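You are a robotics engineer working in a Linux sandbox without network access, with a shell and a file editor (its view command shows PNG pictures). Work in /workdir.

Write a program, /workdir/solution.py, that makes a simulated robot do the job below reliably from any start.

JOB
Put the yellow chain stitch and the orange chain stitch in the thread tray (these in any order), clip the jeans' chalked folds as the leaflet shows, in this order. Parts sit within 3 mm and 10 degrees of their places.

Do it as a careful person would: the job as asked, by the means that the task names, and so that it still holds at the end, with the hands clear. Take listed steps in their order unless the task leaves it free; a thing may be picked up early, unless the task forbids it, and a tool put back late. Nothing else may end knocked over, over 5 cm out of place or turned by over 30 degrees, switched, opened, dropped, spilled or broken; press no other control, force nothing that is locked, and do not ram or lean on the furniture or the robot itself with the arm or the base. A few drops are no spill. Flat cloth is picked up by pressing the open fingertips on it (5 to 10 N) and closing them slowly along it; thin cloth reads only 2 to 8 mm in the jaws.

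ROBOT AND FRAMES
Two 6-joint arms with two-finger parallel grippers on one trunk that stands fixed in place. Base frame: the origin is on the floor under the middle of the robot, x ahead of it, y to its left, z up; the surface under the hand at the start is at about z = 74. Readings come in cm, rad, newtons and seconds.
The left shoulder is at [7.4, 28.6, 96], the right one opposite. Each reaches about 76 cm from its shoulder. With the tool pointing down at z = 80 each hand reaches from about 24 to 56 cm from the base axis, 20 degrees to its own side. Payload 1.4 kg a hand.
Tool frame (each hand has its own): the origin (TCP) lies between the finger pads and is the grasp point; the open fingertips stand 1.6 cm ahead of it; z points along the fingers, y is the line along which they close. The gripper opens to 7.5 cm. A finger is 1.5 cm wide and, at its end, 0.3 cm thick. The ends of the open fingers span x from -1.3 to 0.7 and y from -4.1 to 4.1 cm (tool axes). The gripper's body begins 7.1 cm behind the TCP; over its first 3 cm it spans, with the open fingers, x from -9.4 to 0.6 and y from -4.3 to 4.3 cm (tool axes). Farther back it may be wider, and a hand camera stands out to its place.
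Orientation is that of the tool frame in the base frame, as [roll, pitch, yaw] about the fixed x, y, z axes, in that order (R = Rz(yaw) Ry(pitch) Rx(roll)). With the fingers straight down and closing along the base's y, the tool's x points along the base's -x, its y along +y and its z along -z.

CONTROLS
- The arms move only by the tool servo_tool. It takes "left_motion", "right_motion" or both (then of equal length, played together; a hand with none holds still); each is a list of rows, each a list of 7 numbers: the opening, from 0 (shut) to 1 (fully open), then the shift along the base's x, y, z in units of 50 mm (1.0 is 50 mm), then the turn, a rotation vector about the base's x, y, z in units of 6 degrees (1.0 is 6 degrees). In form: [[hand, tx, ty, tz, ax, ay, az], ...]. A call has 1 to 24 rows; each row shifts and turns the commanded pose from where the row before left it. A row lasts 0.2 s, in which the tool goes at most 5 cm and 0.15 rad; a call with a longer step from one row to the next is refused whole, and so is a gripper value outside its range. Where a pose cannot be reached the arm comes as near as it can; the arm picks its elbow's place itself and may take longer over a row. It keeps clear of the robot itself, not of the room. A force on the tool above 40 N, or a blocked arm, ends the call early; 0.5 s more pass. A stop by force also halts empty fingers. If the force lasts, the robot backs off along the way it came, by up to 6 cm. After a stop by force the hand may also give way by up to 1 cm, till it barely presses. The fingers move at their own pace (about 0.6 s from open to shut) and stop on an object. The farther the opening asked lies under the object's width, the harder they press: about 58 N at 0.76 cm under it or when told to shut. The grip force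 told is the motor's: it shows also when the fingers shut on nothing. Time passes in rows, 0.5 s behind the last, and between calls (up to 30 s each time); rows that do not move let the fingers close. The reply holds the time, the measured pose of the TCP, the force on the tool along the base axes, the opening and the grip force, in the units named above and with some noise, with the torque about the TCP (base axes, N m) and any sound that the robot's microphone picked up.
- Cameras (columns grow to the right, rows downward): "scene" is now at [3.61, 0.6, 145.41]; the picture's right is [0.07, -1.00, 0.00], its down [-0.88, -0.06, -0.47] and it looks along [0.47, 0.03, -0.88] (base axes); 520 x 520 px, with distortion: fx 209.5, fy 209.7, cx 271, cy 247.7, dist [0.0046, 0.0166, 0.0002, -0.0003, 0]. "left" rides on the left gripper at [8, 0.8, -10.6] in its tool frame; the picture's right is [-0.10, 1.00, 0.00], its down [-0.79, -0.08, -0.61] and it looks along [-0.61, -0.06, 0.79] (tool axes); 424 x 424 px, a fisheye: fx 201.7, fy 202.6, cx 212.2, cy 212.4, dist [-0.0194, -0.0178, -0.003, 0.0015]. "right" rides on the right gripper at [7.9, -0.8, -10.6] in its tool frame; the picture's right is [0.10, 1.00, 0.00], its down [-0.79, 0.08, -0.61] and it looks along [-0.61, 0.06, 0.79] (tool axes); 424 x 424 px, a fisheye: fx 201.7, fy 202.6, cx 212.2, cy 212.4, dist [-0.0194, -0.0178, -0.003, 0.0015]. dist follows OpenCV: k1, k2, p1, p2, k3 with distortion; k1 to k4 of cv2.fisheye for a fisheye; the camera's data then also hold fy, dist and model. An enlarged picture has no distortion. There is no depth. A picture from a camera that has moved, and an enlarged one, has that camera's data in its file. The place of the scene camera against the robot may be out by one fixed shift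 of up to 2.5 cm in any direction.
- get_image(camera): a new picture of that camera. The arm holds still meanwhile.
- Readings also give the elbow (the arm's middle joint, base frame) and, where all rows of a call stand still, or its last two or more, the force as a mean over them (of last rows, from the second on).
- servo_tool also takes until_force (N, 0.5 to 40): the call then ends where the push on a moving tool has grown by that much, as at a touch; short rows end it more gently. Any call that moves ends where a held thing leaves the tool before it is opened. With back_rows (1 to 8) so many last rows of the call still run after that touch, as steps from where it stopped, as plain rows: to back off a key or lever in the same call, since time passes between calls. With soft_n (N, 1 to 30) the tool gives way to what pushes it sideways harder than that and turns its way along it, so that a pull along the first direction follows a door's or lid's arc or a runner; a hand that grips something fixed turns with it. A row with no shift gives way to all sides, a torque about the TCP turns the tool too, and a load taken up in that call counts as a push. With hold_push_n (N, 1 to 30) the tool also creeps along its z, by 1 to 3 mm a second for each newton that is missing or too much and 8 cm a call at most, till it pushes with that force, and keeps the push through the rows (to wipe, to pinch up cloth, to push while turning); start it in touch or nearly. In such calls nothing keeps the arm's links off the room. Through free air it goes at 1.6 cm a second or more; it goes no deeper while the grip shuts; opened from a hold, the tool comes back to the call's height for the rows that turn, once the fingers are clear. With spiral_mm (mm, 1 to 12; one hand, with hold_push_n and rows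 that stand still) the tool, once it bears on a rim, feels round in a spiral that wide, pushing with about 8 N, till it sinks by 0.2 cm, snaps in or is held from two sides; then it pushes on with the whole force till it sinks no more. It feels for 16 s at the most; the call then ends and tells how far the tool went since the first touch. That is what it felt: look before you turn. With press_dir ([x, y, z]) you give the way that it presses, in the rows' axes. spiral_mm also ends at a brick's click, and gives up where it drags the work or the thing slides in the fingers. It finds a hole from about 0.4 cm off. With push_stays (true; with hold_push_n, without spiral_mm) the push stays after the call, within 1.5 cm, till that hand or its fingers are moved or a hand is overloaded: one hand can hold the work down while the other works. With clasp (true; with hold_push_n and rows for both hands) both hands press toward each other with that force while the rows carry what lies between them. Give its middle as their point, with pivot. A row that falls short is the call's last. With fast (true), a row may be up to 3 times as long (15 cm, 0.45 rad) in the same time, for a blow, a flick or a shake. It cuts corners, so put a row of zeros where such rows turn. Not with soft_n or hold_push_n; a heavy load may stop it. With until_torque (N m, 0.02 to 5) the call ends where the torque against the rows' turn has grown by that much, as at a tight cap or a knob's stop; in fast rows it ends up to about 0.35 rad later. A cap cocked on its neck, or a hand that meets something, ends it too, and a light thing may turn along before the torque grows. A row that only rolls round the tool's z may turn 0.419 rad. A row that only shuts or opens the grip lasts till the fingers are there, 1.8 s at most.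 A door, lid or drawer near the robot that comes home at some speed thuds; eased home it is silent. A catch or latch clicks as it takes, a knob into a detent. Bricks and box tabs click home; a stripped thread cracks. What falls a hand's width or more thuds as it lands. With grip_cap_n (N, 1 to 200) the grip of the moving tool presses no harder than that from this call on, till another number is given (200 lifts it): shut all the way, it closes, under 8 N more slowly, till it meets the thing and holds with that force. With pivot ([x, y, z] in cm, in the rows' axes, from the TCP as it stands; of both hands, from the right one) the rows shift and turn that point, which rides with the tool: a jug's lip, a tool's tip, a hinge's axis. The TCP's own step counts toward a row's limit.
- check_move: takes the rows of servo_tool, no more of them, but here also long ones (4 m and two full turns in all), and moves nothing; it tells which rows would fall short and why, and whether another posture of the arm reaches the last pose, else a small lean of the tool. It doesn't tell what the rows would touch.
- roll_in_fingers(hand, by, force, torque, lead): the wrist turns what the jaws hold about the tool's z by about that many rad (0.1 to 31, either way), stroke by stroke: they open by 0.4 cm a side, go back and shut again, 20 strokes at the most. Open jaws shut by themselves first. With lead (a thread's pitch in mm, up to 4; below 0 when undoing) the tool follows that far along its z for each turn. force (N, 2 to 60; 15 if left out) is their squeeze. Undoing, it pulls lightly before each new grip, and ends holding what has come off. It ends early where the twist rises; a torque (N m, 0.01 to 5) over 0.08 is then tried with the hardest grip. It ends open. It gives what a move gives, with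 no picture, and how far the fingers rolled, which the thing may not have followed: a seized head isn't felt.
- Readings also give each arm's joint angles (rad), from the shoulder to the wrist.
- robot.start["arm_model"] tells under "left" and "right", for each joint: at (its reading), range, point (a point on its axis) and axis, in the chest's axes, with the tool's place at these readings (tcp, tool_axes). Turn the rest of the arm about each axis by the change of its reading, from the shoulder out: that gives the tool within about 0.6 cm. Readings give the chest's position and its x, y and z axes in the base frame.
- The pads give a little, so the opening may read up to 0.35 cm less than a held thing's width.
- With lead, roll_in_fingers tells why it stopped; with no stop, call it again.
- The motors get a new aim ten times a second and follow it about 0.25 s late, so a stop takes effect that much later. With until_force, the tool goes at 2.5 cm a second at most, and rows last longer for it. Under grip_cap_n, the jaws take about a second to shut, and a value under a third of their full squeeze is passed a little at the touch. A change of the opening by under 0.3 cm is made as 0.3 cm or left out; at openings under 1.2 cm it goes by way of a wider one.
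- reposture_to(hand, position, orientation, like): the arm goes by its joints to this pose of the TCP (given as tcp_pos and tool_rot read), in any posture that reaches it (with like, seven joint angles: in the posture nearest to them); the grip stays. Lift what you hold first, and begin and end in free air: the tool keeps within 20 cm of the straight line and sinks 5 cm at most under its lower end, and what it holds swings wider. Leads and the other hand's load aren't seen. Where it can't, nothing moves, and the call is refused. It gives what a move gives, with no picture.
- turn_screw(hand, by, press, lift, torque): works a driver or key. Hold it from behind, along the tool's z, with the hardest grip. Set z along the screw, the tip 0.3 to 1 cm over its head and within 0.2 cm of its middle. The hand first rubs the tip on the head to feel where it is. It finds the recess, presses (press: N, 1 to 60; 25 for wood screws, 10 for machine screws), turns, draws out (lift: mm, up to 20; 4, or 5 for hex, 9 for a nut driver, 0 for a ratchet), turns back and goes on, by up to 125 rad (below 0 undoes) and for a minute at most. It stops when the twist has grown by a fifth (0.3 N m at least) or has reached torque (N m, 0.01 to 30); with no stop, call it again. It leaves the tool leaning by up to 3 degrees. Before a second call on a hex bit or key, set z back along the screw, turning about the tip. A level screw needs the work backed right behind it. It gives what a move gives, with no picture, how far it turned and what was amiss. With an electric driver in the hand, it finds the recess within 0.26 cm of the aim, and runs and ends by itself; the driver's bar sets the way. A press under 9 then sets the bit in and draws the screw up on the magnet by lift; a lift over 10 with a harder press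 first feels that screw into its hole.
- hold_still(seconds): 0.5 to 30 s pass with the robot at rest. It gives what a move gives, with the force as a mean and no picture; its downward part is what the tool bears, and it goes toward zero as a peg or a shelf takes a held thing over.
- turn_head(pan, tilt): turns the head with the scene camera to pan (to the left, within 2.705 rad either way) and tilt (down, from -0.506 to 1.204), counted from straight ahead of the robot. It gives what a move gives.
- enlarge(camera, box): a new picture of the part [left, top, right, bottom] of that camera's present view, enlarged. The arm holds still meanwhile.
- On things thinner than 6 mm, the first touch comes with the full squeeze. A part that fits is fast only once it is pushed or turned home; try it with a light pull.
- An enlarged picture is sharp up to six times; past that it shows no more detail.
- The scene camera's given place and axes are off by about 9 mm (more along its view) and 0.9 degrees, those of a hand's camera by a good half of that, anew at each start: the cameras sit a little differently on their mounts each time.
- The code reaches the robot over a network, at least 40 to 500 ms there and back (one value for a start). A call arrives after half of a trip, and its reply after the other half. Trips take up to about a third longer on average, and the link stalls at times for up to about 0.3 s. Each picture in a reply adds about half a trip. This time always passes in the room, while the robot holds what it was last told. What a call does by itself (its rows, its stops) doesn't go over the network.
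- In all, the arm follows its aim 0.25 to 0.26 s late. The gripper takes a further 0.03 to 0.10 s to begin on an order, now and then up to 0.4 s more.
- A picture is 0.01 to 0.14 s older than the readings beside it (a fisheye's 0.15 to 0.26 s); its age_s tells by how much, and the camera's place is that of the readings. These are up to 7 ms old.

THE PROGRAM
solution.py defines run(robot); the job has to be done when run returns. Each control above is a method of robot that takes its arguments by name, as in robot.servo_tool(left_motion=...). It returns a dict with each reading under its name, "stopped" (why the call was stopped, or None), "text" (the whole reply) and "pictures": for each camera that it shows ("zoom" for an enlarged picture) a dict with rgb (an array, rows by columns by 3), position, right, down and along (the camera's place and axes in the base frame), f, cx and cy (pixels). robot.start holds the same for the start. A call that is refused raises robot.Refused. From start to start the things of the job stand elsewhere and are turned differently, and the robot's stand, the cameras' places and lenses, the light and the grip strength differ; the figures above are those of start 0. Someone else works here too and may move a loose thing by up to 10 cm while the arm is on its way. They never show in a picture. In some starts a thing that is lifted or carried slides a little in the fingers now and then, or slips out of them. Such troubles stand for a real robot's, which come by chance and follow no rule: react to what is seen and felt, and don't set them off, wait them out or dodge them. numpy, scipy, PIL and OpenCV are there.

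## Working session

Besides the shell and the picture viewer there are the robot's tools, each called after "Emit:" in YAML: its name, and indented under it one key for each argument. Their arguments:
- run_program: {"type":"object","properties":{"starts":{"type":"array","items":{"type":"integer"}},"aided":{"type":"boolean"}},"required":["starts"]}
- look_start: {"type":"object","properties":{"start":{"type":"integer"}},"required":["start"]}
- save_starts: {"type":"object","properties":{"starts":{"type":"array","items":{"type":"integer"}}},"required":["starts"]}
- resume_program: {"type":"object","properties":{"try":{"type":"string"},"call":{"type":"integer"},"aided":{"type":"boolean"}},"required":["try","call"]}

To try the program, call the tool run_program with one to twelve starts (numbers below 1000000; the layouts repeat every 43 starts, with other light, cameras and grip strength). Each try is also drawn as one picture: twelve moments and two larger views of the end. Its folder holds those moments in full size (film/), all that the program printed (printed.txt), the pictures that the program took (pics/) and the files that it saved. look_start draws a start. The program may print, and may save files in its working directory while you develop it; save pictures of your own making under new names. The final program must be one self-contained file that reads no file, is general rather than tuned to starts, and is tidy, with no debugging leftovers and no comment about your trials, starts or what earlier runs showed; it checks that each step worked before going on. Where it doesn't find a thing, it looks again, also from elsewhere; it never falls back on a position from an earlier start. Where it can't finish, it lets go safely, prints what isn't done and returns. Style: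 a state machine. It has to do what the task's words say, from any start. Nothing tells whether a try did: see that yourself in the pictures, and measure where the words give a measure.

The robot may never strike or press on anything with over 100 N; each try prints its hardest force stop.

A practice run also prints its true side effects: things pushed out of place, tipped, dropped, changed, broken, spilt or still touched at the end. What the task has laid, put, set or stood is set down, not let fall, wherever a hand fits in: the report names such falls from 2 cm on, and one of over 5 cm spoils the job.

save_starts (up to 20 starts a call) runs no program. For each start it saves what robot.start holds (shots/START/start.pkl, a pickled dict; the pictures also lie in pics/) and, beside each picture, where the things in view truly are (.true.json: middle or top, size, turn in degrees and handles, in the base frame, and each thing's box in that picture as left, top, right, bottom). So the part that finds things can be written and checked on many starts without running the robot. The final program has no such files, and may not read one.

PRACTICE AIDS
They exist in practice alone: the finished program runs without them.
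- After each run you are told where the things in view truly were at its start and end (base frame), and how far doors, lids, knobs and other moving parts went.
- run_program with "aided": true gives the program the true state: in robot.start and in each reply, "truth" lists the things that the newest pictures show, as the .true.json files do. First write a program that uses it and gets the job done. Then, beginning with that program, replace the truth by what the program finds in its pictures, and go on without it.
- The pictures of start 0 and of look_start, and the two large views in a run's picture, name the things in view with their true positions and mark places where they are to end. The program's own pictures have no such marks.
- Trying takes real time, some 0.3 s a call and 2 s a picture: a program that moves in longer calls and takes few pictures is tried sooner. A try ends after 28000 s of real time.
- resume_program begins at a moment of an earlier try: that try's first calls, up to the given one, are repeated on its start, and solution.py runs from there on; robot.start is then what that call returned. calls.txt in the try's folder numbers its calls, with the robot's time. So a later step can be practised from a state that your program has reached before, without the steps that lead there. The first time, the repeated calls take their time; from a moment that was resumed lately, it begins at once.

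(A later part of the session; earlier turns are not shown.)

View /workdir/m_scene.png

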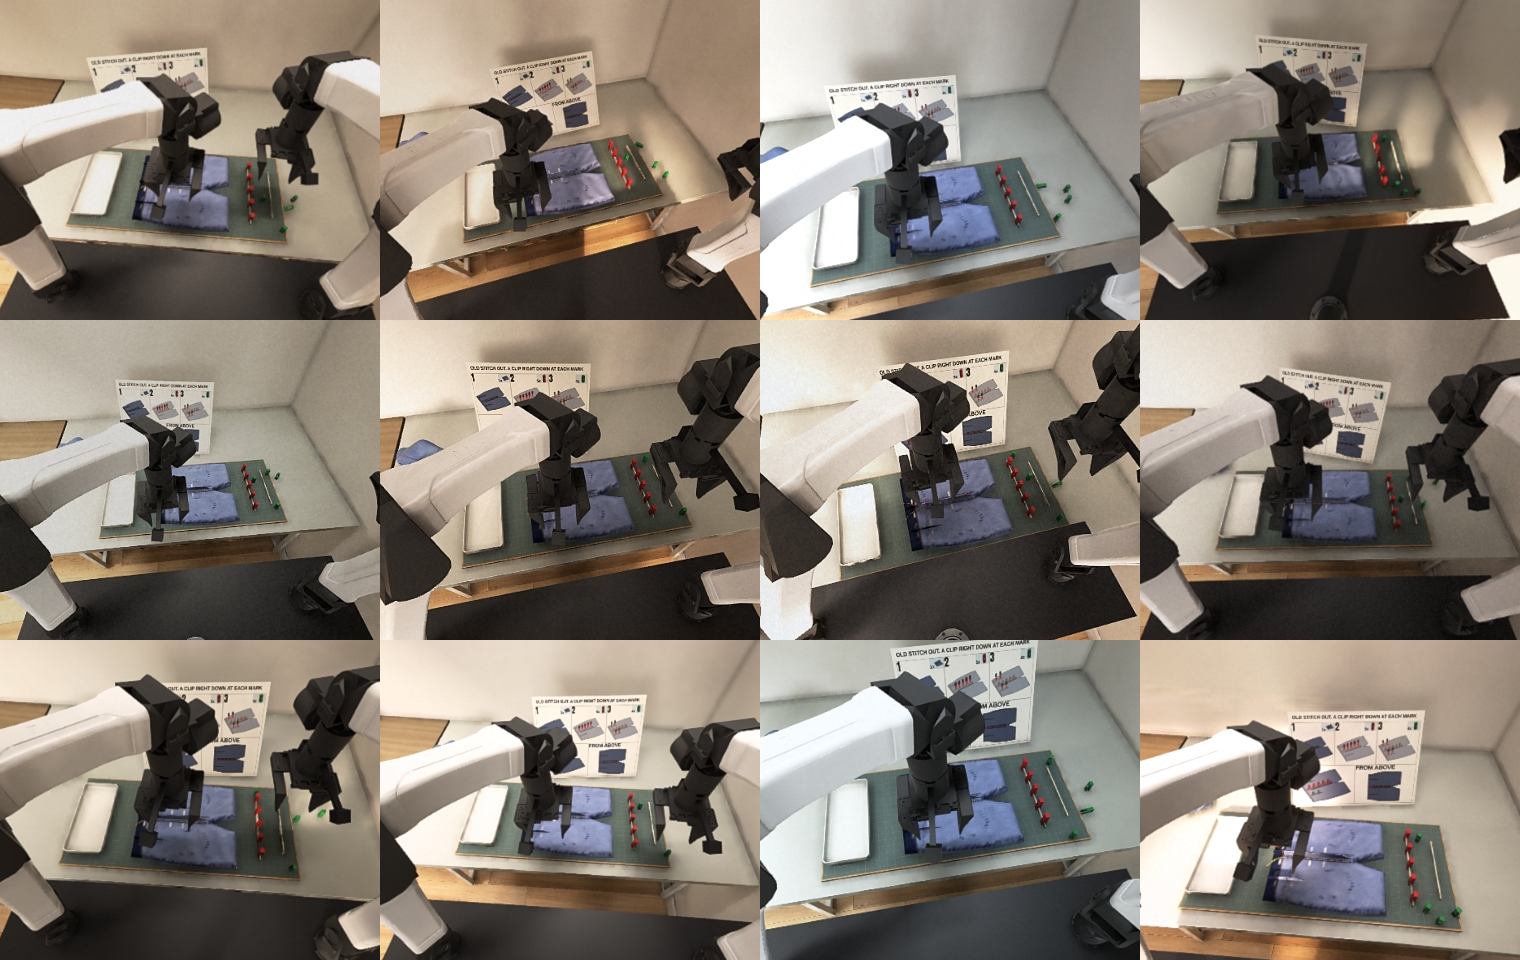

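View /workdir/m_l.png

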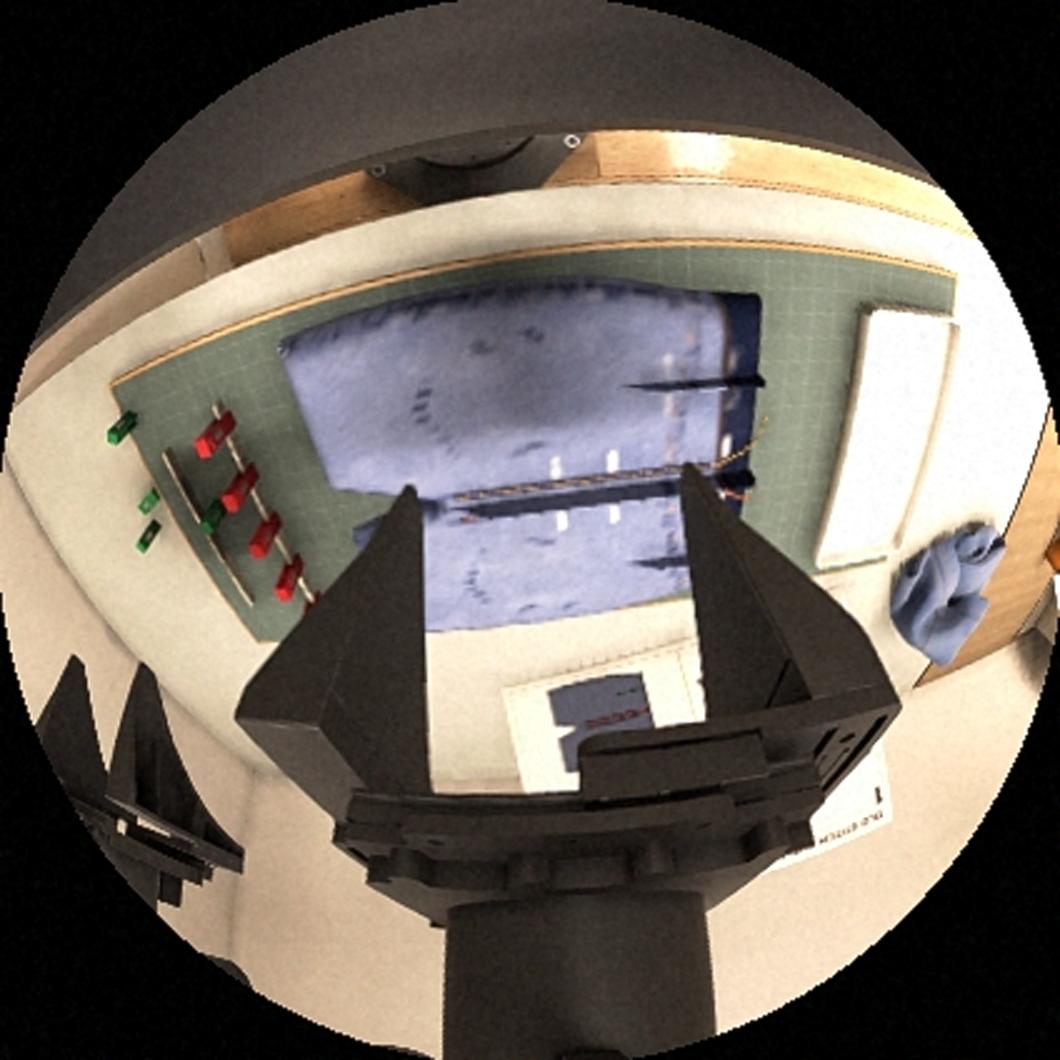

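View /workdir/m_r.png

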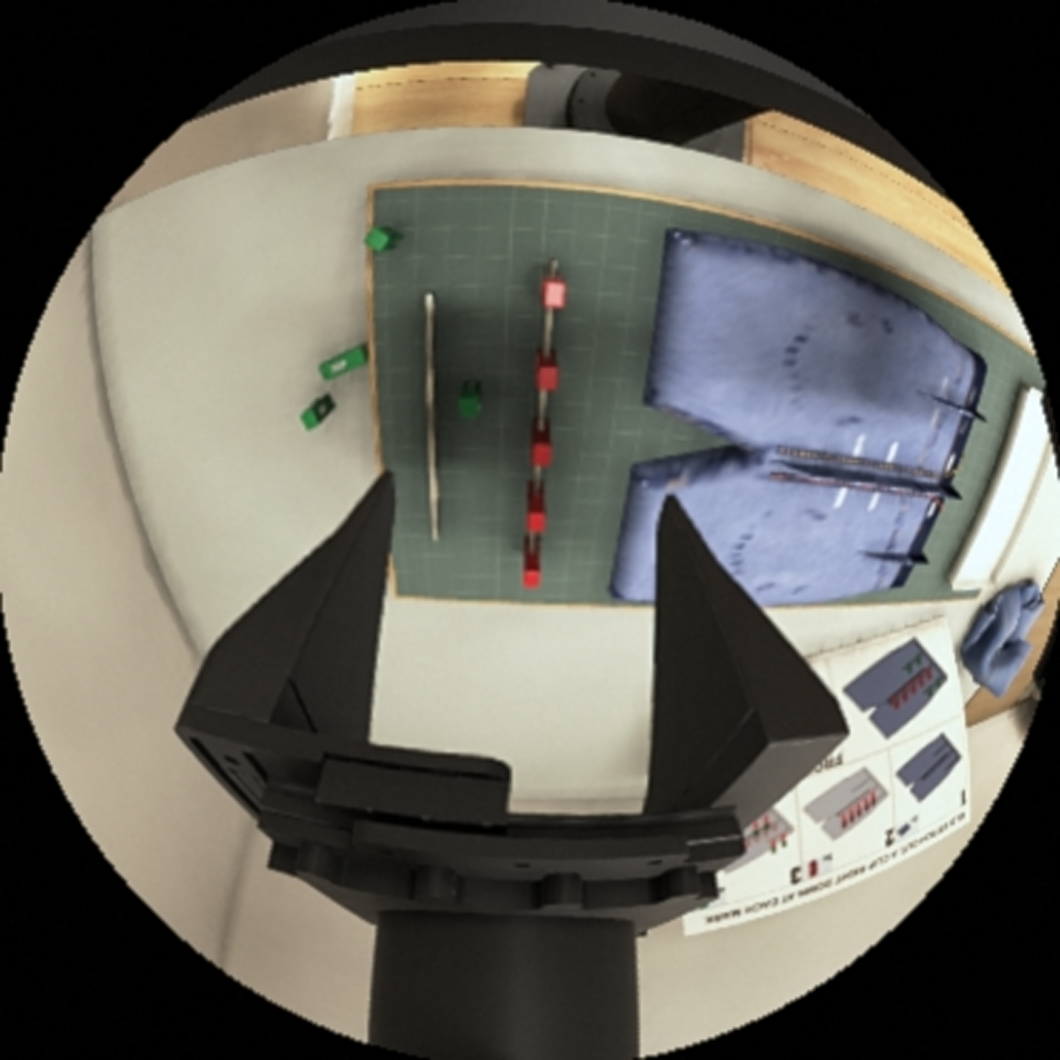

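```bash
cd /workdir; python3 -c "
import json
for i in range(12):
    d=json.load(open(f'shots/{i}/pics/000_scene.true.json'))
    names={}
    for c in ['scene','left','right']:
        for t in json.load(open(f'shots/{i}/pics/000_{c}.true.json'))['things']:
            names[(t['name'],str(t.get('centre',t.get('top'))))]=t
    print('---',i)
    for t in names.values():
        if 'red' in t['name']: continue
        print({k:v for k,v in t.items() if k not in('box',)})
" | cut -c1-220
```

```text
--- 0
{'name': 'yellow chain stitch', 'centre': [39.1, 11.1, 77.5], 'corners': [[37.2, 22.6, 75.0], [39.4, -1.8, 77.8], [39.4, -1.8, 77.8], [37.2, 22.6, 75.0]], 'top_z': 77.9}
{'name': 'tray', 'top': [40.5, 36.0, 75.3], 'size': [25.6, 11.4], 'yaw': 0.0}
{'name': 'orange chain stitch', 'centre': [41.9, 11.1, 77.5], 'corners': [[41.6, -1.8, 77.8], [41.6, -1.8, 77.8], [43.8, 22.6, 75.0], [43.8, 22.6, 75.0]], 'top_z': 77.9}
{'name': 'green dart clip', 'centre': [36.1, -32.9, 74.6], 'size': [1.3, 1.1, 3.6], 'yaw': 22.0, 'tilt': 90, 'foot_top_z': [74.0, 75.1]}
{'name': 'green dart clip', 'centre': [27.4, -29.3, 76.7], 'size': [1.3, 1.1, 3.6], 'yaw': 57.0, 'tilt': 0, 'foot_top_z': [74.9, 78.5]}
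{'name': 'green dart clip', 'centre': [37.9, -23.7, 76.7], 'size': [1.3, 1.1, 3.6], 'yaw': -175.0, 'tilt': 0, 'foot_top_z': [74.9, 78.5]}
{'name': 'green dart clip', 'centre': [39.3, -34.8, 75.8], 'size': [1.3, 1.1, 3.6], 'yaw': -157.0, 'tilt': 0, 'foot_top_z': [74.0, 77.6]}
{'name': 'jeans on the padded form', 'centre': [40.5, 4.5, 77.2], 'size': [33.0, 30.7, 4.7], 'yaw': -90.0, 'tilt': 0, 'foot_top_z': [74.9, 79.6]}
{'name': 'unpicking board', 'centre': [40.5, 6.0, 75.0], 'size': [74.0, 34.0, 2.1], 'yaw': -90.0, 'tilt': 0, 'foot_top_z': [74.0, 76.1]}
{'name': 'thread tray', 'centre': [40.5, 36.0, 76.0], 'size': [26.2, 12.0, 2.2], 'yaw': 0.0, 'tilt': 0, 'foot_top_z': [74.9, 77.1]}
--- 1
{'name': 'tray', 'top': [50.5, 21.0, 75.3], 'size': [25.6, 11.4], 'yaw': 0.0}
{'name': 'green dart clip', 'centre': [46.8, -48.7, 75.8], 'size': [1.3, 1.1, 3.6], 'yaw': -22.0, 'tilt': 0, 'foot_top_z': [74.0, 77.6]}
{'name': 'green dart clip', 'centre': [52.9, -38.4, 76.7], 'size': [1.3, 1.1, 3.6], 'yaw': 166.0, 'tilt': 0, 'foot_top_z': [74.9, 78.5]}
{'name': 'green dart clip', 'centre': [41.1, -50.4, 75.8], 'size': [1.3, 1.1, 3.6], 'yaw': -2.0, 'tilt': 0, 'foot_top_z': [74.0, 77.6]}
{'name': 'green dart clip', 'centre': [59.8, -47.9, 74.6], 'size': [1.3, 1.1, 3.6], 'yaw': -53.0, 'tilt': 90, 'foot_top_z': [74.0, 75.1]}
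{'name': 'jeans on the padded form', 'centre': [50.5, -10.5, 77.2], 'size': [33.0, 30.7, 4.7], 'yaw': -90.0, 'tilt': 0, 'foot_top_z': [74.9, 79.6]}
{'name': 'unpicking board', 'centre': [50.5, -9.0, 75.0], 'size': [74.0, 34.0, 2.1], 'yaw': -90.0, 'tilt': 0, 'foot_top_z': [74.0, 76.1]}
{'name': 'thread tray', 'centre': [50.5, 21.0, 76.0], 'size': [26.2, 12.0, 2.2], 'yaw': 0.0, 'tilt': 0, 'foot_top_z': [74.9, 77.1]}
--- 2
{'name': 'tray', 'top': [45.5, 26.0, 75.3], 'size': [25.6, 11.4], 'yaw': 0.0}
{'name': 'green dart clip', 'centre': [34.4, -42.1, 75.8], 'size': [1.3, 1.1, 3.6], 'yaw': -72.0, 'tilt': 0, 'foot_top_z': [74.0, 77.6]}
{'name': 'green dart clip', 'centre': [44.2, -50.4, 75.8], 'size': [1.3, 1.1, 3.6], 'yaw': -91.0, 'tilt': 0, 'foot_top_z': [74.0, 77.6]}
{'name': 'green dart clip', 'centre': [40.1, -48.8, 75.8], 'size': [1.3, 1.1, 3.6], 'yaw': 152.0, 'tilt': 0, 'foot_top_z': [74.0, 77.6]}
{'name': 'green dart clip', 'centre': [47.9, -42.9, 74.6], 'size': [1.3, 1.1, 3.6], 'yaw': 176.0, 'tilt': 90, 'foot_top_z': [74.0, 75.1]}
{'name': 'jeans on the padded form', 'centre': [45.5, -5.5, 77.2], 'size': [33.0, 30.7, 4.7], 'yaw': -90.0, 'tilt': 0, 'foot_top_z': [74.9, 79.6]}
{'name': 'unpicking board', 'centre': [45.5, -4.0, 75.0], 'size': [74.0, 34.0, 2.1], 'yaw': -90.0, 'tilt': 0, 'foot_top_z': [74.0, 76.1]}
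{'name': 'thread tray', 'centre': [45.5, 26.0, 76.0], 'size': [26.2, 12.0, 2.2], 'yaw': 0.0, 'tilt': 0, 'foot_top_z': [74.9, 77.1]}
--- 3
{'name': 'tray', 'top': [45.5, 31.0, 75.3], 'size': [25.6, 11.4], 'yaw': 0.0}
{'name': 'green dart clip', 'centre': [30.5, -30.5, 76.7], 'size': [1.3, 1.1, 3.6], 'yaw': -110.0, 'tilt': 0, 'foot_top_z': [74.9, 78.5]}
{'name': 'green dart clip', 'centre': [55.6, -28.2, 76.7], 'size': [1.3, 1.1, 3.6], 'yaw': 43.0, 'tilt': 0, 'foot_top_z': [74.9, 78.5]}
{'name': 'green dart clip', 'centre': [30.3, -35.8, 76.7], 'size': [1.3, 1.1, 3.6], 'yaw': -18.0, 'tilt': 0, 'foot_top_z': [74.9, 78.5]}
{'name': 'green dart clip', 'centre': [33.9, -28.4, 76.7], 'size': [1.3, 1.1, 3.6], 'yaw': -52.0, 'tilt': 0, 'foot_top_z': [74.9, 78.5]}
{'name': 'jeans on the padded form', 'centre': [45.5, -0.5, 77.2], 'size': [33.0, 30.7, 4.7], 'yaw': -90.0, 'tilt': 0, 'foot_top_z': [74.9, 79.6]}
{'name': 'unpicking board', 'centre': [45.5, 1.0, 75.0], 'size': [74.0, 34.0, 2.1], 'yaw': -90.0, 'tilt': 0, 'foot_top_z': [74.0, 76.1]}
{'name': 'thread tray', 'centre': [45.5, 31.0, 76.0], 'size': [26.2, 12.0, 2.2], 'yaw': 0.0, 'tilt': 0, 'foot_top_z': [74.9, 77.1]}
--- 4
{'name': 'tray', 'top': [50.5, 26.0, 75.3], 'size': [25.6, 11.4], 'yaw': 0.0}
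{'name': 'green dart clip', 'centre': [57.4, -39.3, 76.7], 'size': [1.3, 1.1, 3.6], 'yaw': 180.0, 'tilt': 0, 'foot_top_z': [74.9, 78.5]}
{'name': 'green dart clip', 'centre': [39.8, -37.9, 76.7], 'size': [1.3, 1.1, 3.6], 'yaw': 113.0, 'tilt': 0, 'foot_top_z': [74.9, 78.5]}
{'name': 'green dart clip', 'centre': [53.8, -32.0, 76.7], 'size': [1.3, 1.1, 3.6], 'yaw': -170.0, 'tilt': 0, 'foot_top_z': [74.9, 78.5]}
{'name': 'green dart clip', 'centre': [55.6, -43.7, 75.8], 'size': [1.3, 1.1, 3.6], 'yaw': -133.0, 'tilt': 0, 'foot_top_z': [74.0, 77.6]}
{'name': 'jeans on the padded form', 'centre': [50.5, -5.5, 77.2], 'size': [33.0, 30.7, 4.7], 'yaw': -90.0, 'tilt': 0, 'foot_top_z': [74.9, 79.6]}
{'name': 'unpicking board', 'centre': [50.5, -4.0, 75.0], 'size': [74.0, 34.0, 2.1], 'yaw': -90.0, 'tilt': 0, 'foot_top_z': [74.0, 76.1]}
{'name': 'thread tray', 'centre': [50.5, 26.0, 76.0], 'size': [26.2, 12.0, 2.2], 'yaw': 0.0, 'tilt': 0, 'foot_top_z': [74.9, 77.1]}
--- 5
{'name': 'tray', 'top': [45.5, 21.0, 75.3], 'size': [25.6, 11.4], 'yaw': 0.0}
{'name': 'green dart clip', 'centre': [33.4, -43.8, 76.7], 'size': [1.3, 1.1, 3.6], 'yaw': -9.0, 'tilt': 0, 'foot_top_z': [74.9, 78.5]}
{'name': 'green dart clip', 'centre': [57.6, -39.5, 76.7], 'size': [1.3, 1.1, 3.6], 'yaw': -166.0, 'tilt': 0, 'foot_top_z': [74.9, 78.5]}
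{'name': 'green dart clip', 'centre': [52.2, -44.5, 76.7], 'size': [1.3, 1.1, 3.6], 'yaw': 118.0, 'tilt': 0, 'foot_top_z': [74.9, 78.5]}
{'name': 'green dart clip', 'centre': [52.2, -53.4, 75.8], 'size': [1.3, 1.1, 3.6], 'yaw': 45.0, 'tilt': 0, 'foot_top_z': [74.0, 77.6]}
{'name': 'jeans on the padded form', 'centre': [45.5, -10.5, 77.2], 'size': [33.0, 30.7, 4.7], 'yaw': -90.0, 'tilt': 0, 'foot_top_z': [74.9, 79.6]}
{'name': 'unpicking board', 'centre': [45.5, -9.0, 75.0], 'size': [74.0, 34.0, 2.1], 'yaw': -90.0, 'tilt': 0, 'foot_top_z': [74.0, 76.1]}
{'name': 'thread tray', 'centre': [45.5, 21.0, 76.0], 'size': [26.2, 12.0, 2.2], 'yaw': 0.0, 'tilt': 0, 'foot_top_z': [74.9, 77.1]}
--- 6
{'name': 'yellow chain stitch', 'centre': [34.1, -3.9, 77.5], 'corners': [[32.2, 7.6, 75.0], [34.5, -16.8, 77.8], [34.5, -16.8, 77.8], [32.2, 7.6, 75.0]], 'top_z': 77.9}
{'name': 'tray', 'top': [35.5, 21.0, 75.3], 'size': [25.6, 11.4], 'yaw': 0.0}
{'name': 'green dart clip', 'centre': [21.4, -42.8, 76.7], 'size': [1.3, 1.1, 3.6], 'yaw': 14.0, 'tilt': 0, 'foot_top_z': [74.9, 78.5]}
{'name': 'green dart clip', 'centre': [33.9, -48.6, 74.6], 'size': [1.3, 1.1, 3.6], 'yaw': 66.0, 'tilt': 90, 'foot_top_z': [74.0, 75.3]}
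{'name': 'green dart clip', 'centre': [48.5, -36.6, 76.7], 'size': [1.3, 1.1, 3.6], 'yaw': 65.0, 'tilt': 0, 'foot_top_z': [74.9, 78.5]}
{'name': 'green dart clip', 'centre': [38.3, -38.8, 76.7], 'size': [1.3, 1.1, 3.6], 'yaw': -10.0, 'tilt': 0, 'foot_top_z': [74.9, 78.5]}
{'name': 'jeans on the padded form', 'centre': [35.5, -10.5, 77.2], 'size': [33.0, 30.7, 4.7], 'yaw': -90.0, 'tilt': 0, 'foot_top_z': [74.9, 79.6]}
{'name': 'unpicking board', 'centre': [35.5, -9.0, 75.0], 'size': [74.0, 34.0, 2.1], 'yaw': -90.0, 'tilt': 0, 'foot_top_z': [74.0, 76.1]}
{'name': 'thread tray', 'centre': [35.5, 21.0, 76.0], 'size': [26.2, 12.0, 2.2], 'yaw': 0.0, 'tilt': 0, 'foot_top_z': [74.9, 77.1]}
{'name': 'taking-in leaflet', 'centre': [66.2, -15.9, 87.3], 'size': [42.0, 19.3, 26.5], 'yaw': -92.0, 'tilt': 0, 'foot_top_z': [74.0, 100.5]}
--- 7
{'name': 'yellow chain stitch', 'centre': [44.1, 6.1, 77.5], 'corners': [[42.2, 17.6, 75.0], [44.4, -6.8, 77.8], [44.4, -6.8, 77.8], [42.2, 17.6, 75.0]], 'top_z': 77.9}
{'name': 'tray', 'top': [45.5, 31.0, 75.3], 'size': [25.6, 11.4], 'yaw': 0.0}
{'name': 'green dart clip', 'centre': [46.5, -27.6, 76.7], 'size': [1.3, 1.1, 3.6], 'yaw': -147.0, 'tilt': 0, 'foot_top_z': [74.9, 78.5]}
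{'name': 'green dart clip', 'centre': [43.8, -35.3, 76.7], 'size': [1.3, 1.1, 3.6], 'yaw': -44.0, 'tilt': 0, 'foot_top_z': [74.9, 78.5]}
{'name': 'green dart clip', 'centre': [56.7, -33.0, 76.7], 'size': [1.3, 1.1, 3.6], 'yaw': -20.0, 'tilt': 0, 'foot_top_z': [74.9, 78.5]}
{'name': 'green dart clip', 'centre': [54.9, -43.3, 75.8], 'size': [1.3, 1.1, 3.6], 'yaw': 172.0, 'tilt': 0, 'foot_top_z': [74.0, 77.6]}
{'name': 'jeans on the padded form', 'centre': [45.5, -0.5, 77.2], 'size': [33.0, 30.7, 4.7], 'yaw': -90.0, 'tilt': 0, 'foot_top_z': [74.9, 79.6]}
{'name': 'unpicking board', 'centre': [45.5, 1.0, 75.0], 'size': [74.0, 34.0, 2.1], 'yaw': -90.0, 'tilt': 0, 'foot_top_z': [74.0, 76.1]}
{'name': 'thread tray', 'centre': [45.5, 31.0, 76.0], 'size': [26.2, 12.0, 2.2], 'yaw': 0.0, 'tilt': 0, 'foot_top_z': [74.9, 77.1]}
--- 8
{'name': 'yellow chain stitch', 'centre': [39.1, 11.1, 77.5], 'corners': [[37.2, 22.6, 75.0], [39.4, -1.8, 77.8], [39.4, -1.8, 77.8], [37.2, 22.6, 75.0]], 'top_z': 77.9}
{'name': 'tray', 'top': [40.5, 36.0, 75.3], 'size': [25.6, 11.4], 'yaw': 0.0}
{'name': 'green dart clip', 'centre': [46.8, -40.8, 75.8], 'size': [1.3, 1.1, 3.6], 'yaw': -92.0, 'tilt': 0, 'foot_top_z': [74.0, 77.6]}
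{'name': 'green dart clip', 'centre': [44.0, -32.1, 75.8], 'size': [1.3, 1.1, 3.6], 'yaw': 94.0, 'tilt': 0, 'foot_top_z': [74.0, 77.6]}
{'name': 'green dart clip', 'centre': [53.3, -18.9, 76.7], 'size': [1.3, 1.1, 3.6], 'yaw': 2.0, 'tilt': 0, 'foot_top_z': [74.9, 78.5]}
{'name': 'green dart clip', 'centre': [26.6, -28.2, 76.7], 'size': [1.3, 1.1, 3.6], 'yaw': 96.0, 'tilt': 0, 'foot_top_z': [74.9, 78.5]}
{'name': 'jeans on the padded form', 'centre': [40.5, 4.5, 77.2], 'size': [33.0, 30.7, 4.7], 'yaw': -90.0, 'tilt': 0, 'foot_top_z': [74.9, 79.6]}
{'name': 'unpicking board', 'centre': [40.5, 6.0, 75.0], 'size': [74.0, 34.0, 2.1], 'yaw': -90.0, 'tilt': 0, 'foot_top_z': [74.0, 76.1]}
{'name': 'thread tray', 'centre': [40.5, 36.0, 76.0], 'size': [26.2, 12.0, 2.2], 'yaw': 0.0, 'tilt': 0, 'foot_top_z': [74.9, 77.1]}
--- 9
{'name': 'tray', 'top': [50.5, 36.0, 75.3], 'size': [25.6, 11.4], 'yaw': 0.0}
{'name': 'green dart clip', 'centre': [57.2, -22.6, 76.7], 'size': [1.3, 1.1, 3.6], 'yaw': -87.0, 'tilt': 0, 'foot_top_z': [74.9, 78.5]}
{'name': 'green dart clip', 'centre': [63.6, -32.3, 75.8], 'size': [1.3, 1.1, 3.6], 'yaw': 90.0, 'tilt': 0, 'foot_top_z': [74.0, 77.6]}
{'name': 'green dart clip', 'centre': [37.8, -30.0, 76.7], 'size': [1.3, 1.1, 3.6], 'yaw': 174.0, 'tilt': 0, 'foot_top_z': [74.9, 78.5]}
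{'name': 'green dart clip', 'centre': [56.3, -40.3, 75.8], 'size': [1.3, 1.1, 3.6], 'yaw': -18.0, 'tilt': 0, 'foot_top_z': [74.0, 77.6]}
{'name': 'jeans on the padded form', 'centre': [50.5, 4.5, 77.2], 'size': [33.0, 30.7, 4.7], 'yaw': -90.0, 'tilt': 0, 'foot_top_z': [74.9, 79.6]}
{'name': 'unpicking board', 'centre': [50.5, 6.0, 75.0], 'size': [74.0, 34.0, 2.1], 'yaw': -90.0, 'tilt': 0, 'foot_top_z': [74.0, 76.1]}
{'name': 'thread tray', 'centre': [50.5, 36.0, 76.0], 'size': [26.2, 12.0, 2.2], 'yaw': 0.0, 'tilt': 0, 'foot_top_z': [74.9, 77.1]}
--- 10
{'name': 'tray', 'top': [45.5, 21.0, 75.3], 'size': [25.6, 11.4], 'yaw': 0.0}
{'name': 'green dart clip', 'centre': [37.5, -48.5, 74.6], 'size': [1.3, 1.1, 3.6], 'yaw': 121.0, 'tilt': 90, 'foot_top_z': [74.0, 75.3]}
{'name': 'green dart clip', 'centre': [45.1, -51.7, 75.8], 'size': [1.3, 1.1, 3.6], 'yaw': -6.0, 'tilt': 0, 'foot_top_z': [74.0, 77.6]}
{'name': 'green dart clip', 'centre': [56.4, -42.9, 76.7], 'size': [1.3, 1.1, 3.6], 'yaw': -134.0, 'tilt': 0, 'foot_top_z': [74.9, 78.5]}
{'name': 'green dart clip', 'centre': [29.8, -40.3, 76.7], 'size': [1.3, 1.1, 3.6], 'yaw': 145.0, 'tilt': 0, 'foot_top_z': [74.9, 78.5]}
{'name': 'jeans on the padded form', 'centre': [45.5, -10.5, 77.2], 'size': [33.0, 30.7, 4.7], 'yaw': -90.0, 'tilt': 0, 'foot_top_z': [74.9, 79.6]}
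{'name': 'unpicking board', 'centre': [45.5, -9.0, 75.0], 'size': [74.0, 34.0, 2.1], 'yaw': -90.0, 'tilt': 0, 'foot_top_z': [74.0, 76.1]}
{'name': 'thread tray', 'centre': [45.5, 21.0, 76.0], 'size': [26.2, 12.0, 2.2], 'yaw': 0.0, 'tilt': 0, 'foot_top_z': [74.9, 77.1]}
--- 11
{'name': 'yellow chain stitch', 'centre': [44.1, 11.1, 77.5], 'corners': [[42.2, 22.6, 75.0], [44.5, -1.8, 77.8], [44.5, -1.8, 77.8], [42.2, 22.6, 75.0]], 'top_z': 77.9}
{'name': 'tray', 'top': [45.5, 36.0, 75.3], 'size': [25.6, 11.4], 'yaw': 0.0}
{'name': 'green dart clip', 'centre': [33.0, -22.2, 76.7], 'size': [1.3, 1.1, 3.6], 'yaw': 159.0, 'tilt': 0, 'foot_top_z': [74.9, 78.5]}
{'name': 'green dart clip', 'centre': [55.2, -22.6, 76.7], 'size': [1.3, 1.1, 3.6], 'yaw': 54.0, 'tilt': 0, 'foot_top_z': [74.9, 78.5]}
{'name': 'green dart clip', 'centre': [32.6, -29.6, 76.7], 'size': [1.3, 1.1, 3.6], 'yaw': -145.0, 'tilt': 0, 'foot_top_z': [74.9, 78.5]}
{'name': 'green dart clip', 'centre': [30.1, -25.0, 76.7], 'size': [1.3, 1.1, 3.6], 'yaw': 69.0, 'tilt': 0, 'foot_top_z': [74.9, 78.5]}
{'name': 'jeans on the padded form', 'centre': [45.5, 4.5, 77.2], 'size': [33.0, 30.7, 4.7], 'yaw': -90.0, 'tilt': 0, 'foot_top_z': [74.9, 79.6]}
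{'name': 'unpicking board', 'centre': [45.5, 6.0, 75.0], 'size': [74.0, 34.0, 2.1], 'yaw': -90.0, 'tilt': 0, 'foot_top_z': [74.0, 76.1]}
{'name': 'thread tray', 'centre': [45.5, 36.0, 76.0], 'size': [26.2, 12.0, 2.2], 'yaw': 0.0, 'tilt': 0, 'foot_top_z': [74.9, 77.1]}
```

```bash
cd /workdir; cat > solution.py <<'EOF'
import numpy as np, cv2
def save(name, p):
    cv2.imwrite(name + '.png', p['rgb'][:, :, ::-1])
def run(robot):
    s = robot.start
    print([t for t in s.get('truth', [])])
    # left hand out of the way
    r = robot.servo_tool(left_motion=[[1, 0.1, 0.8, 0.2, 0, 0, 0]] * 9, right_motion=[[1, 0, -0.5, 0.2, 0, 0, 0]] * 9)
    print(r['text']); print(r.keys(), r['pictures'].keys())
    r = robot.get_image(camera='scene')
    print(r['text']); print(r.keys())
    r = robot.enlarge(camera='scene', box=[160, 100, 300, 210])
    print(r['text'], {k: v if k != 'rgb' else v.shape for k, v in r['pictures']['zoom'].items()})
    for box in ([165, 110, 235, 165], [225, 105, 295, 160], [165, 150, 235, 205], [225, 150, 295, 205], [200, 205, 320, 300], [200, 215, 280, 285], [300, 205, 400, 305]):
        r = robot.enlarge(camera='scene', box=box)
EOF
```

```text
(no output)
```

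Emit:
run_program:
  starts: [0]
  aided: true

```text
start 0: the program ran to its end; ended at 6 s after 10 calls; force stops 0; side effects: none; picture: runs/002_start0/film.png
truly, at the start (base frame, cm): yellow chain stitch middle [39.1, 11.1, 77.5]; tray top [40.5, 36.0, 75.3], turned 0.0 degrees; orange chain stitch middle [41.9, 11.1, 77.5]; red fold clip middle [30.5, -19.0, 77.2], turned 0.0 degrees; red fold clip middle [35.5, -19.0, 77.2], turned 0.0 degrees; red fold clip middle [40.5, -19.0, 77.2], turned 0.0 degrees; red fold clip middle [45.5, -19.0, 77.2], turned 0.0 degrees; red fold clip middle [50.5, -19.0, 77.2], turned 0.0 degrees; green dart clip middle [36.1, -32.9, 74.6], turned 22.0 degrees; green dart clip middle [27.4, -29.3, 76.7], turned 57.0 degrees; green dart clip middle [37.9, -23.7, 76.7], turned -175.0 degrees; green dart clip middle [39.3, -34.8, 75.8], turned -157.0 degrees; jeans on the padded form middle [40.5, 4.5, 77.2], turned -90.0 degrees; unpicking board middle [40.5, 6.0, 75.0], turned -90.0 degrees; thread tray middle [40.5, 36.0, 76.0], turned 0.0 degrees
truly, at the end (base frame, cm): yellow chain stitch middle [39.1, 11.1, 77.5]; tray top [40.5, 36.0, 75.3], turned 0.0 degrees; red fold clip middle [30.5, -19.0, 77.2], turned 0.0 degrees; red fold clip middle [35.5, -19.0, 77.2], turned 0.0 degrees; red fold clip middle [40.5, -19.0, 77.2], turned 0.0 degrees; red fold clip middle [45.5, -19.0, 77.2], turned 0.0 degrees; red fold clip middle [50.5, -19.0, 77.2], turned 0.0 degrees; green dart clip middle [36.1, -32.9, 74.6], turned 22.0 degrees; green dart clip middle [27.4, -29.3, 76.7], turned 57.0 degrees; green dart clip middle [37.9, -23.7, 76.7], turned -175.0 degrees; green dart clip middle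 [39.3, -34.8, 75.8], turned -157.0 degrees; thread tray middle [40.5, 36.0, 76.0], turned 0.0 degrees; jeans on the padded form middle [40.5, 4.5, 77.2], turned -90.0 degrees; unpicking board middle [40.5, 6.0, 75.0], turned -90.0 degrees
{'name': 'green dart clip', 'centre': [39.3, -34.8, 75.8], 'size': [1.3, 1.1, 3.6], 'yaw': -157.0, 'tilt': 0, 'foot_top_z': [74.0, 77.6]}, {'name': 'jeans on the padded form', 'centre': [40.5, 4.5, 77.2], 'size': [33.0, 30.7, 4.7], 'yaw': -90.0, 'tilt': 0, 'foot_top_z': [74.9, 79.6]}, {'name': 'unpicking board', 'centre': [40.5, 6.0, 75.0], 'size': [74.0, 34.0, 2.1], 'yaw': -90.0, 'tilt': 0, 'foot_top_z': [74.0, 76.1]}, {'name': 'thread tray', 'centre': [40.5, 36.0, 76.0], 'size': [26.2, 12.0, 2.2], 'yaw': 0.0, 'tilt': 0, 'foot_top_z': [74.9, 77.1]}]
time_s: 2.0
left_tcp_pos: [29.91, 29.1, 103.3]
left_tool_rot: [3.133, 0.005, -3.14]
left_ft_force: [-1.2, -1.1, -1.3]
left_ft_torque: [0.05, -0.02, 0.03]
left_grip_width: 7.5
left_grasp_force: 0.1
left_joint angles: [0.037, 0.056, 0.0, 1.555, 1.525, 1.58, 0.038]
left_elbow: [9.5, 29.92, 122.4]
right_tcp_pos: [34.36, -34.3, 102.8]
right_tool_rot: [-3.14, 0.019, -3.141]
right_ft_force: [4.2, -0.7, 2.6]
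right_ft_torque: [-0.07, 0.02, -0.05]
right_grip_width: 7.5
right_grasp_force: 0.1
right_joint angles: [-0.131, 0.225, 0.0, 1.381, 1.518, 1.571, -0.129]
right_elbow: [13.8, -30.99, 121.69]
right hand out of reach, approached as far as the arm can: row 6 (row 6: joint 4 at its end (1 is at the shoulder); short by 1.0 cm and 0.0 rad)
left joints allow a turn about the tool's z of: [1.92, -1.92]
right joints allow a turn about the tool's z of: [2.269, -1.92]
chest position: [0.01, 0.01, 95.99]
chest axes: [[1.0, 0.0, 0.0], [0.0, 1.0, 0.0], [0.0, 0.0, 1.0]]
head pan, tilt: [0.072, 1.08]
dict_keys(['stopped', 'text', 'time_s', 'left_tcp_pos', 'left_tool_rot', 'left_ft_force', 'left_ft_torque', 'left_grip_width', 'left_grasp_force', 'left_joint angles', 'left_elbow', 'right_tcp_pos', 'right_tool_rot', 'right_ft_force', 'right_ft_torque', 'right_grip_width', 'right_grasp_force', 'right_joint angles', 'right_elbow', 'right hand out of reach, approached as far as the arm can', "left joints allow a turn about the tool's z of", "right joints allow a turn about the tool's z of", 'chest position', 'chest axes', 'head pan, tilt', 'truth', 'pictures']) dict_keys([])
taken
dict_keys(['stopped', 'text', 'taken', 'truth', 'pictures'])
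3.72 times; it has an f, cx and cy of its own {'position': array([  3.61,   0.6 , 145.41]), 'right': array([ 0.0721, -0.9974,  0.    ]), 'down': array([-0.8795, -0.0636, -0.4717]), 'along': array([ 0.4704,  0.034 , -0.8818]), 'f': 780.0, 'cx': 411.9, 'cy': 602.8, 'age_s': 0.042, 'rgb': (520, 520, 3)}
```

```bash
cd /workdir; ls runs/002_start0 runs/002_start0/*/; cat runs/002_start0/calls.txt
```

```text
runs/002_start0:
calls.txt
film
film.png
pics
printed.txt
solution.py

runs/002_start0/film/:
00_0s.png
01_0s.png
02_0s.png
03_2s.png
04_2s.png
05_2s.png
06_2s.png
07_2s.png
08_2s.png
09_6s.png
10_6s.png
11_6s.png

runs/002_start0/pics/:
000_left.json
000_left.png
000_right.json
000_right.png
000_scene.json
000_scene.png
002_scene.json
002_scene.png
003_zoom.json
003_zoom.png
004_zoom.json
004_zoom.png
005_zoom.json
005_zoom.png
006_zoom.json
006_zoom.png
007_zoom.json
007_zoom.png
008_zoom.json
008_zoom.png
009_zoom.json
009_zoom.png
010_zoom.json
010_zoom.png
1 2.0 s servo_tool
2 2.3 s get_image
3 2.7 s enlarge
4 3.1 s enlarge
5 3.6 s enlarge
6 4.0 s enlarge
7 4.4 s enlarge
8 4.9 s enlarge
9 5.3 s enlarge
10 5.7 s enlarge
```

View /workdir/runs/002_start0/film.png

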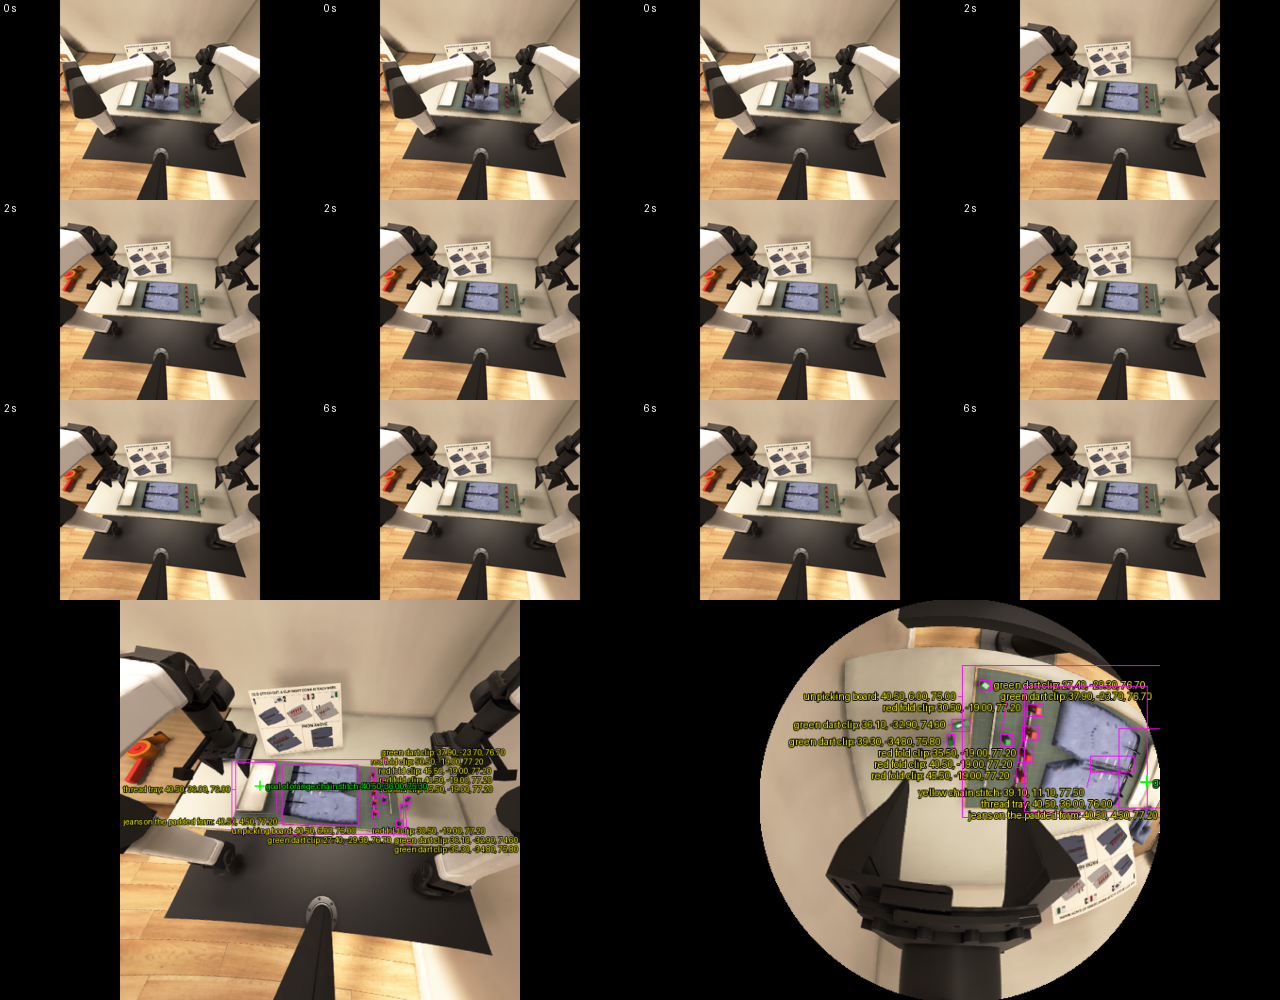

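```bash
cd /workdir; cat > mont.py <<'EOF'
import sys,cv2,numpy as np
def mont(files,out,cols=3,scale=1.0,label=True):
    ims=[]
    for f in files:
        im=cv2.imread(f) if isinstance(f,str) else f
        if scale!=1: im=cv2.resize(im,None,fx=scale,fy=scale,interpolation=cv2.INTER_CUBIC if scale>1 else cv2.INTER_AREA)
        im=im.copy()
        if label and isinstance(f,str): cv2.putText(im,f.split('/')[-1][:-4],(3,14),0,0.5,(0,255,255),1)
        ims.append(im)
    h=max(i.shape[0] for i in ims); w=max(i.shape[1] for i in ims)
    rows=(len(ims)+cols-1)//cols
    M=np.zeros((rows*h,min(cols,len(ims))*w,3),np.uint8)
    for k,i in enumerate(ims):
        M[k//cols*h:k//cols*h+i.shape[0],k%cols*w:k%cols*w+i.shape[1]]=i
    cv2.imwrite(out,M)
if __name__=='__main__':
    mont(sys.argv[4:],sys.argv[1],int(sys.argv[2]),float(sys.argv[3]))
EOF
P=runs/002_start0/pics; python3 mont.py m1.png 2 1.4 $P/00[4567]_zoom.png;  python3 mont.py m2.png 2 1.4 $P/003_zoom.png $P/00[89]_zoom.png $P/010_zoom.png
```

```text
(no output)
```

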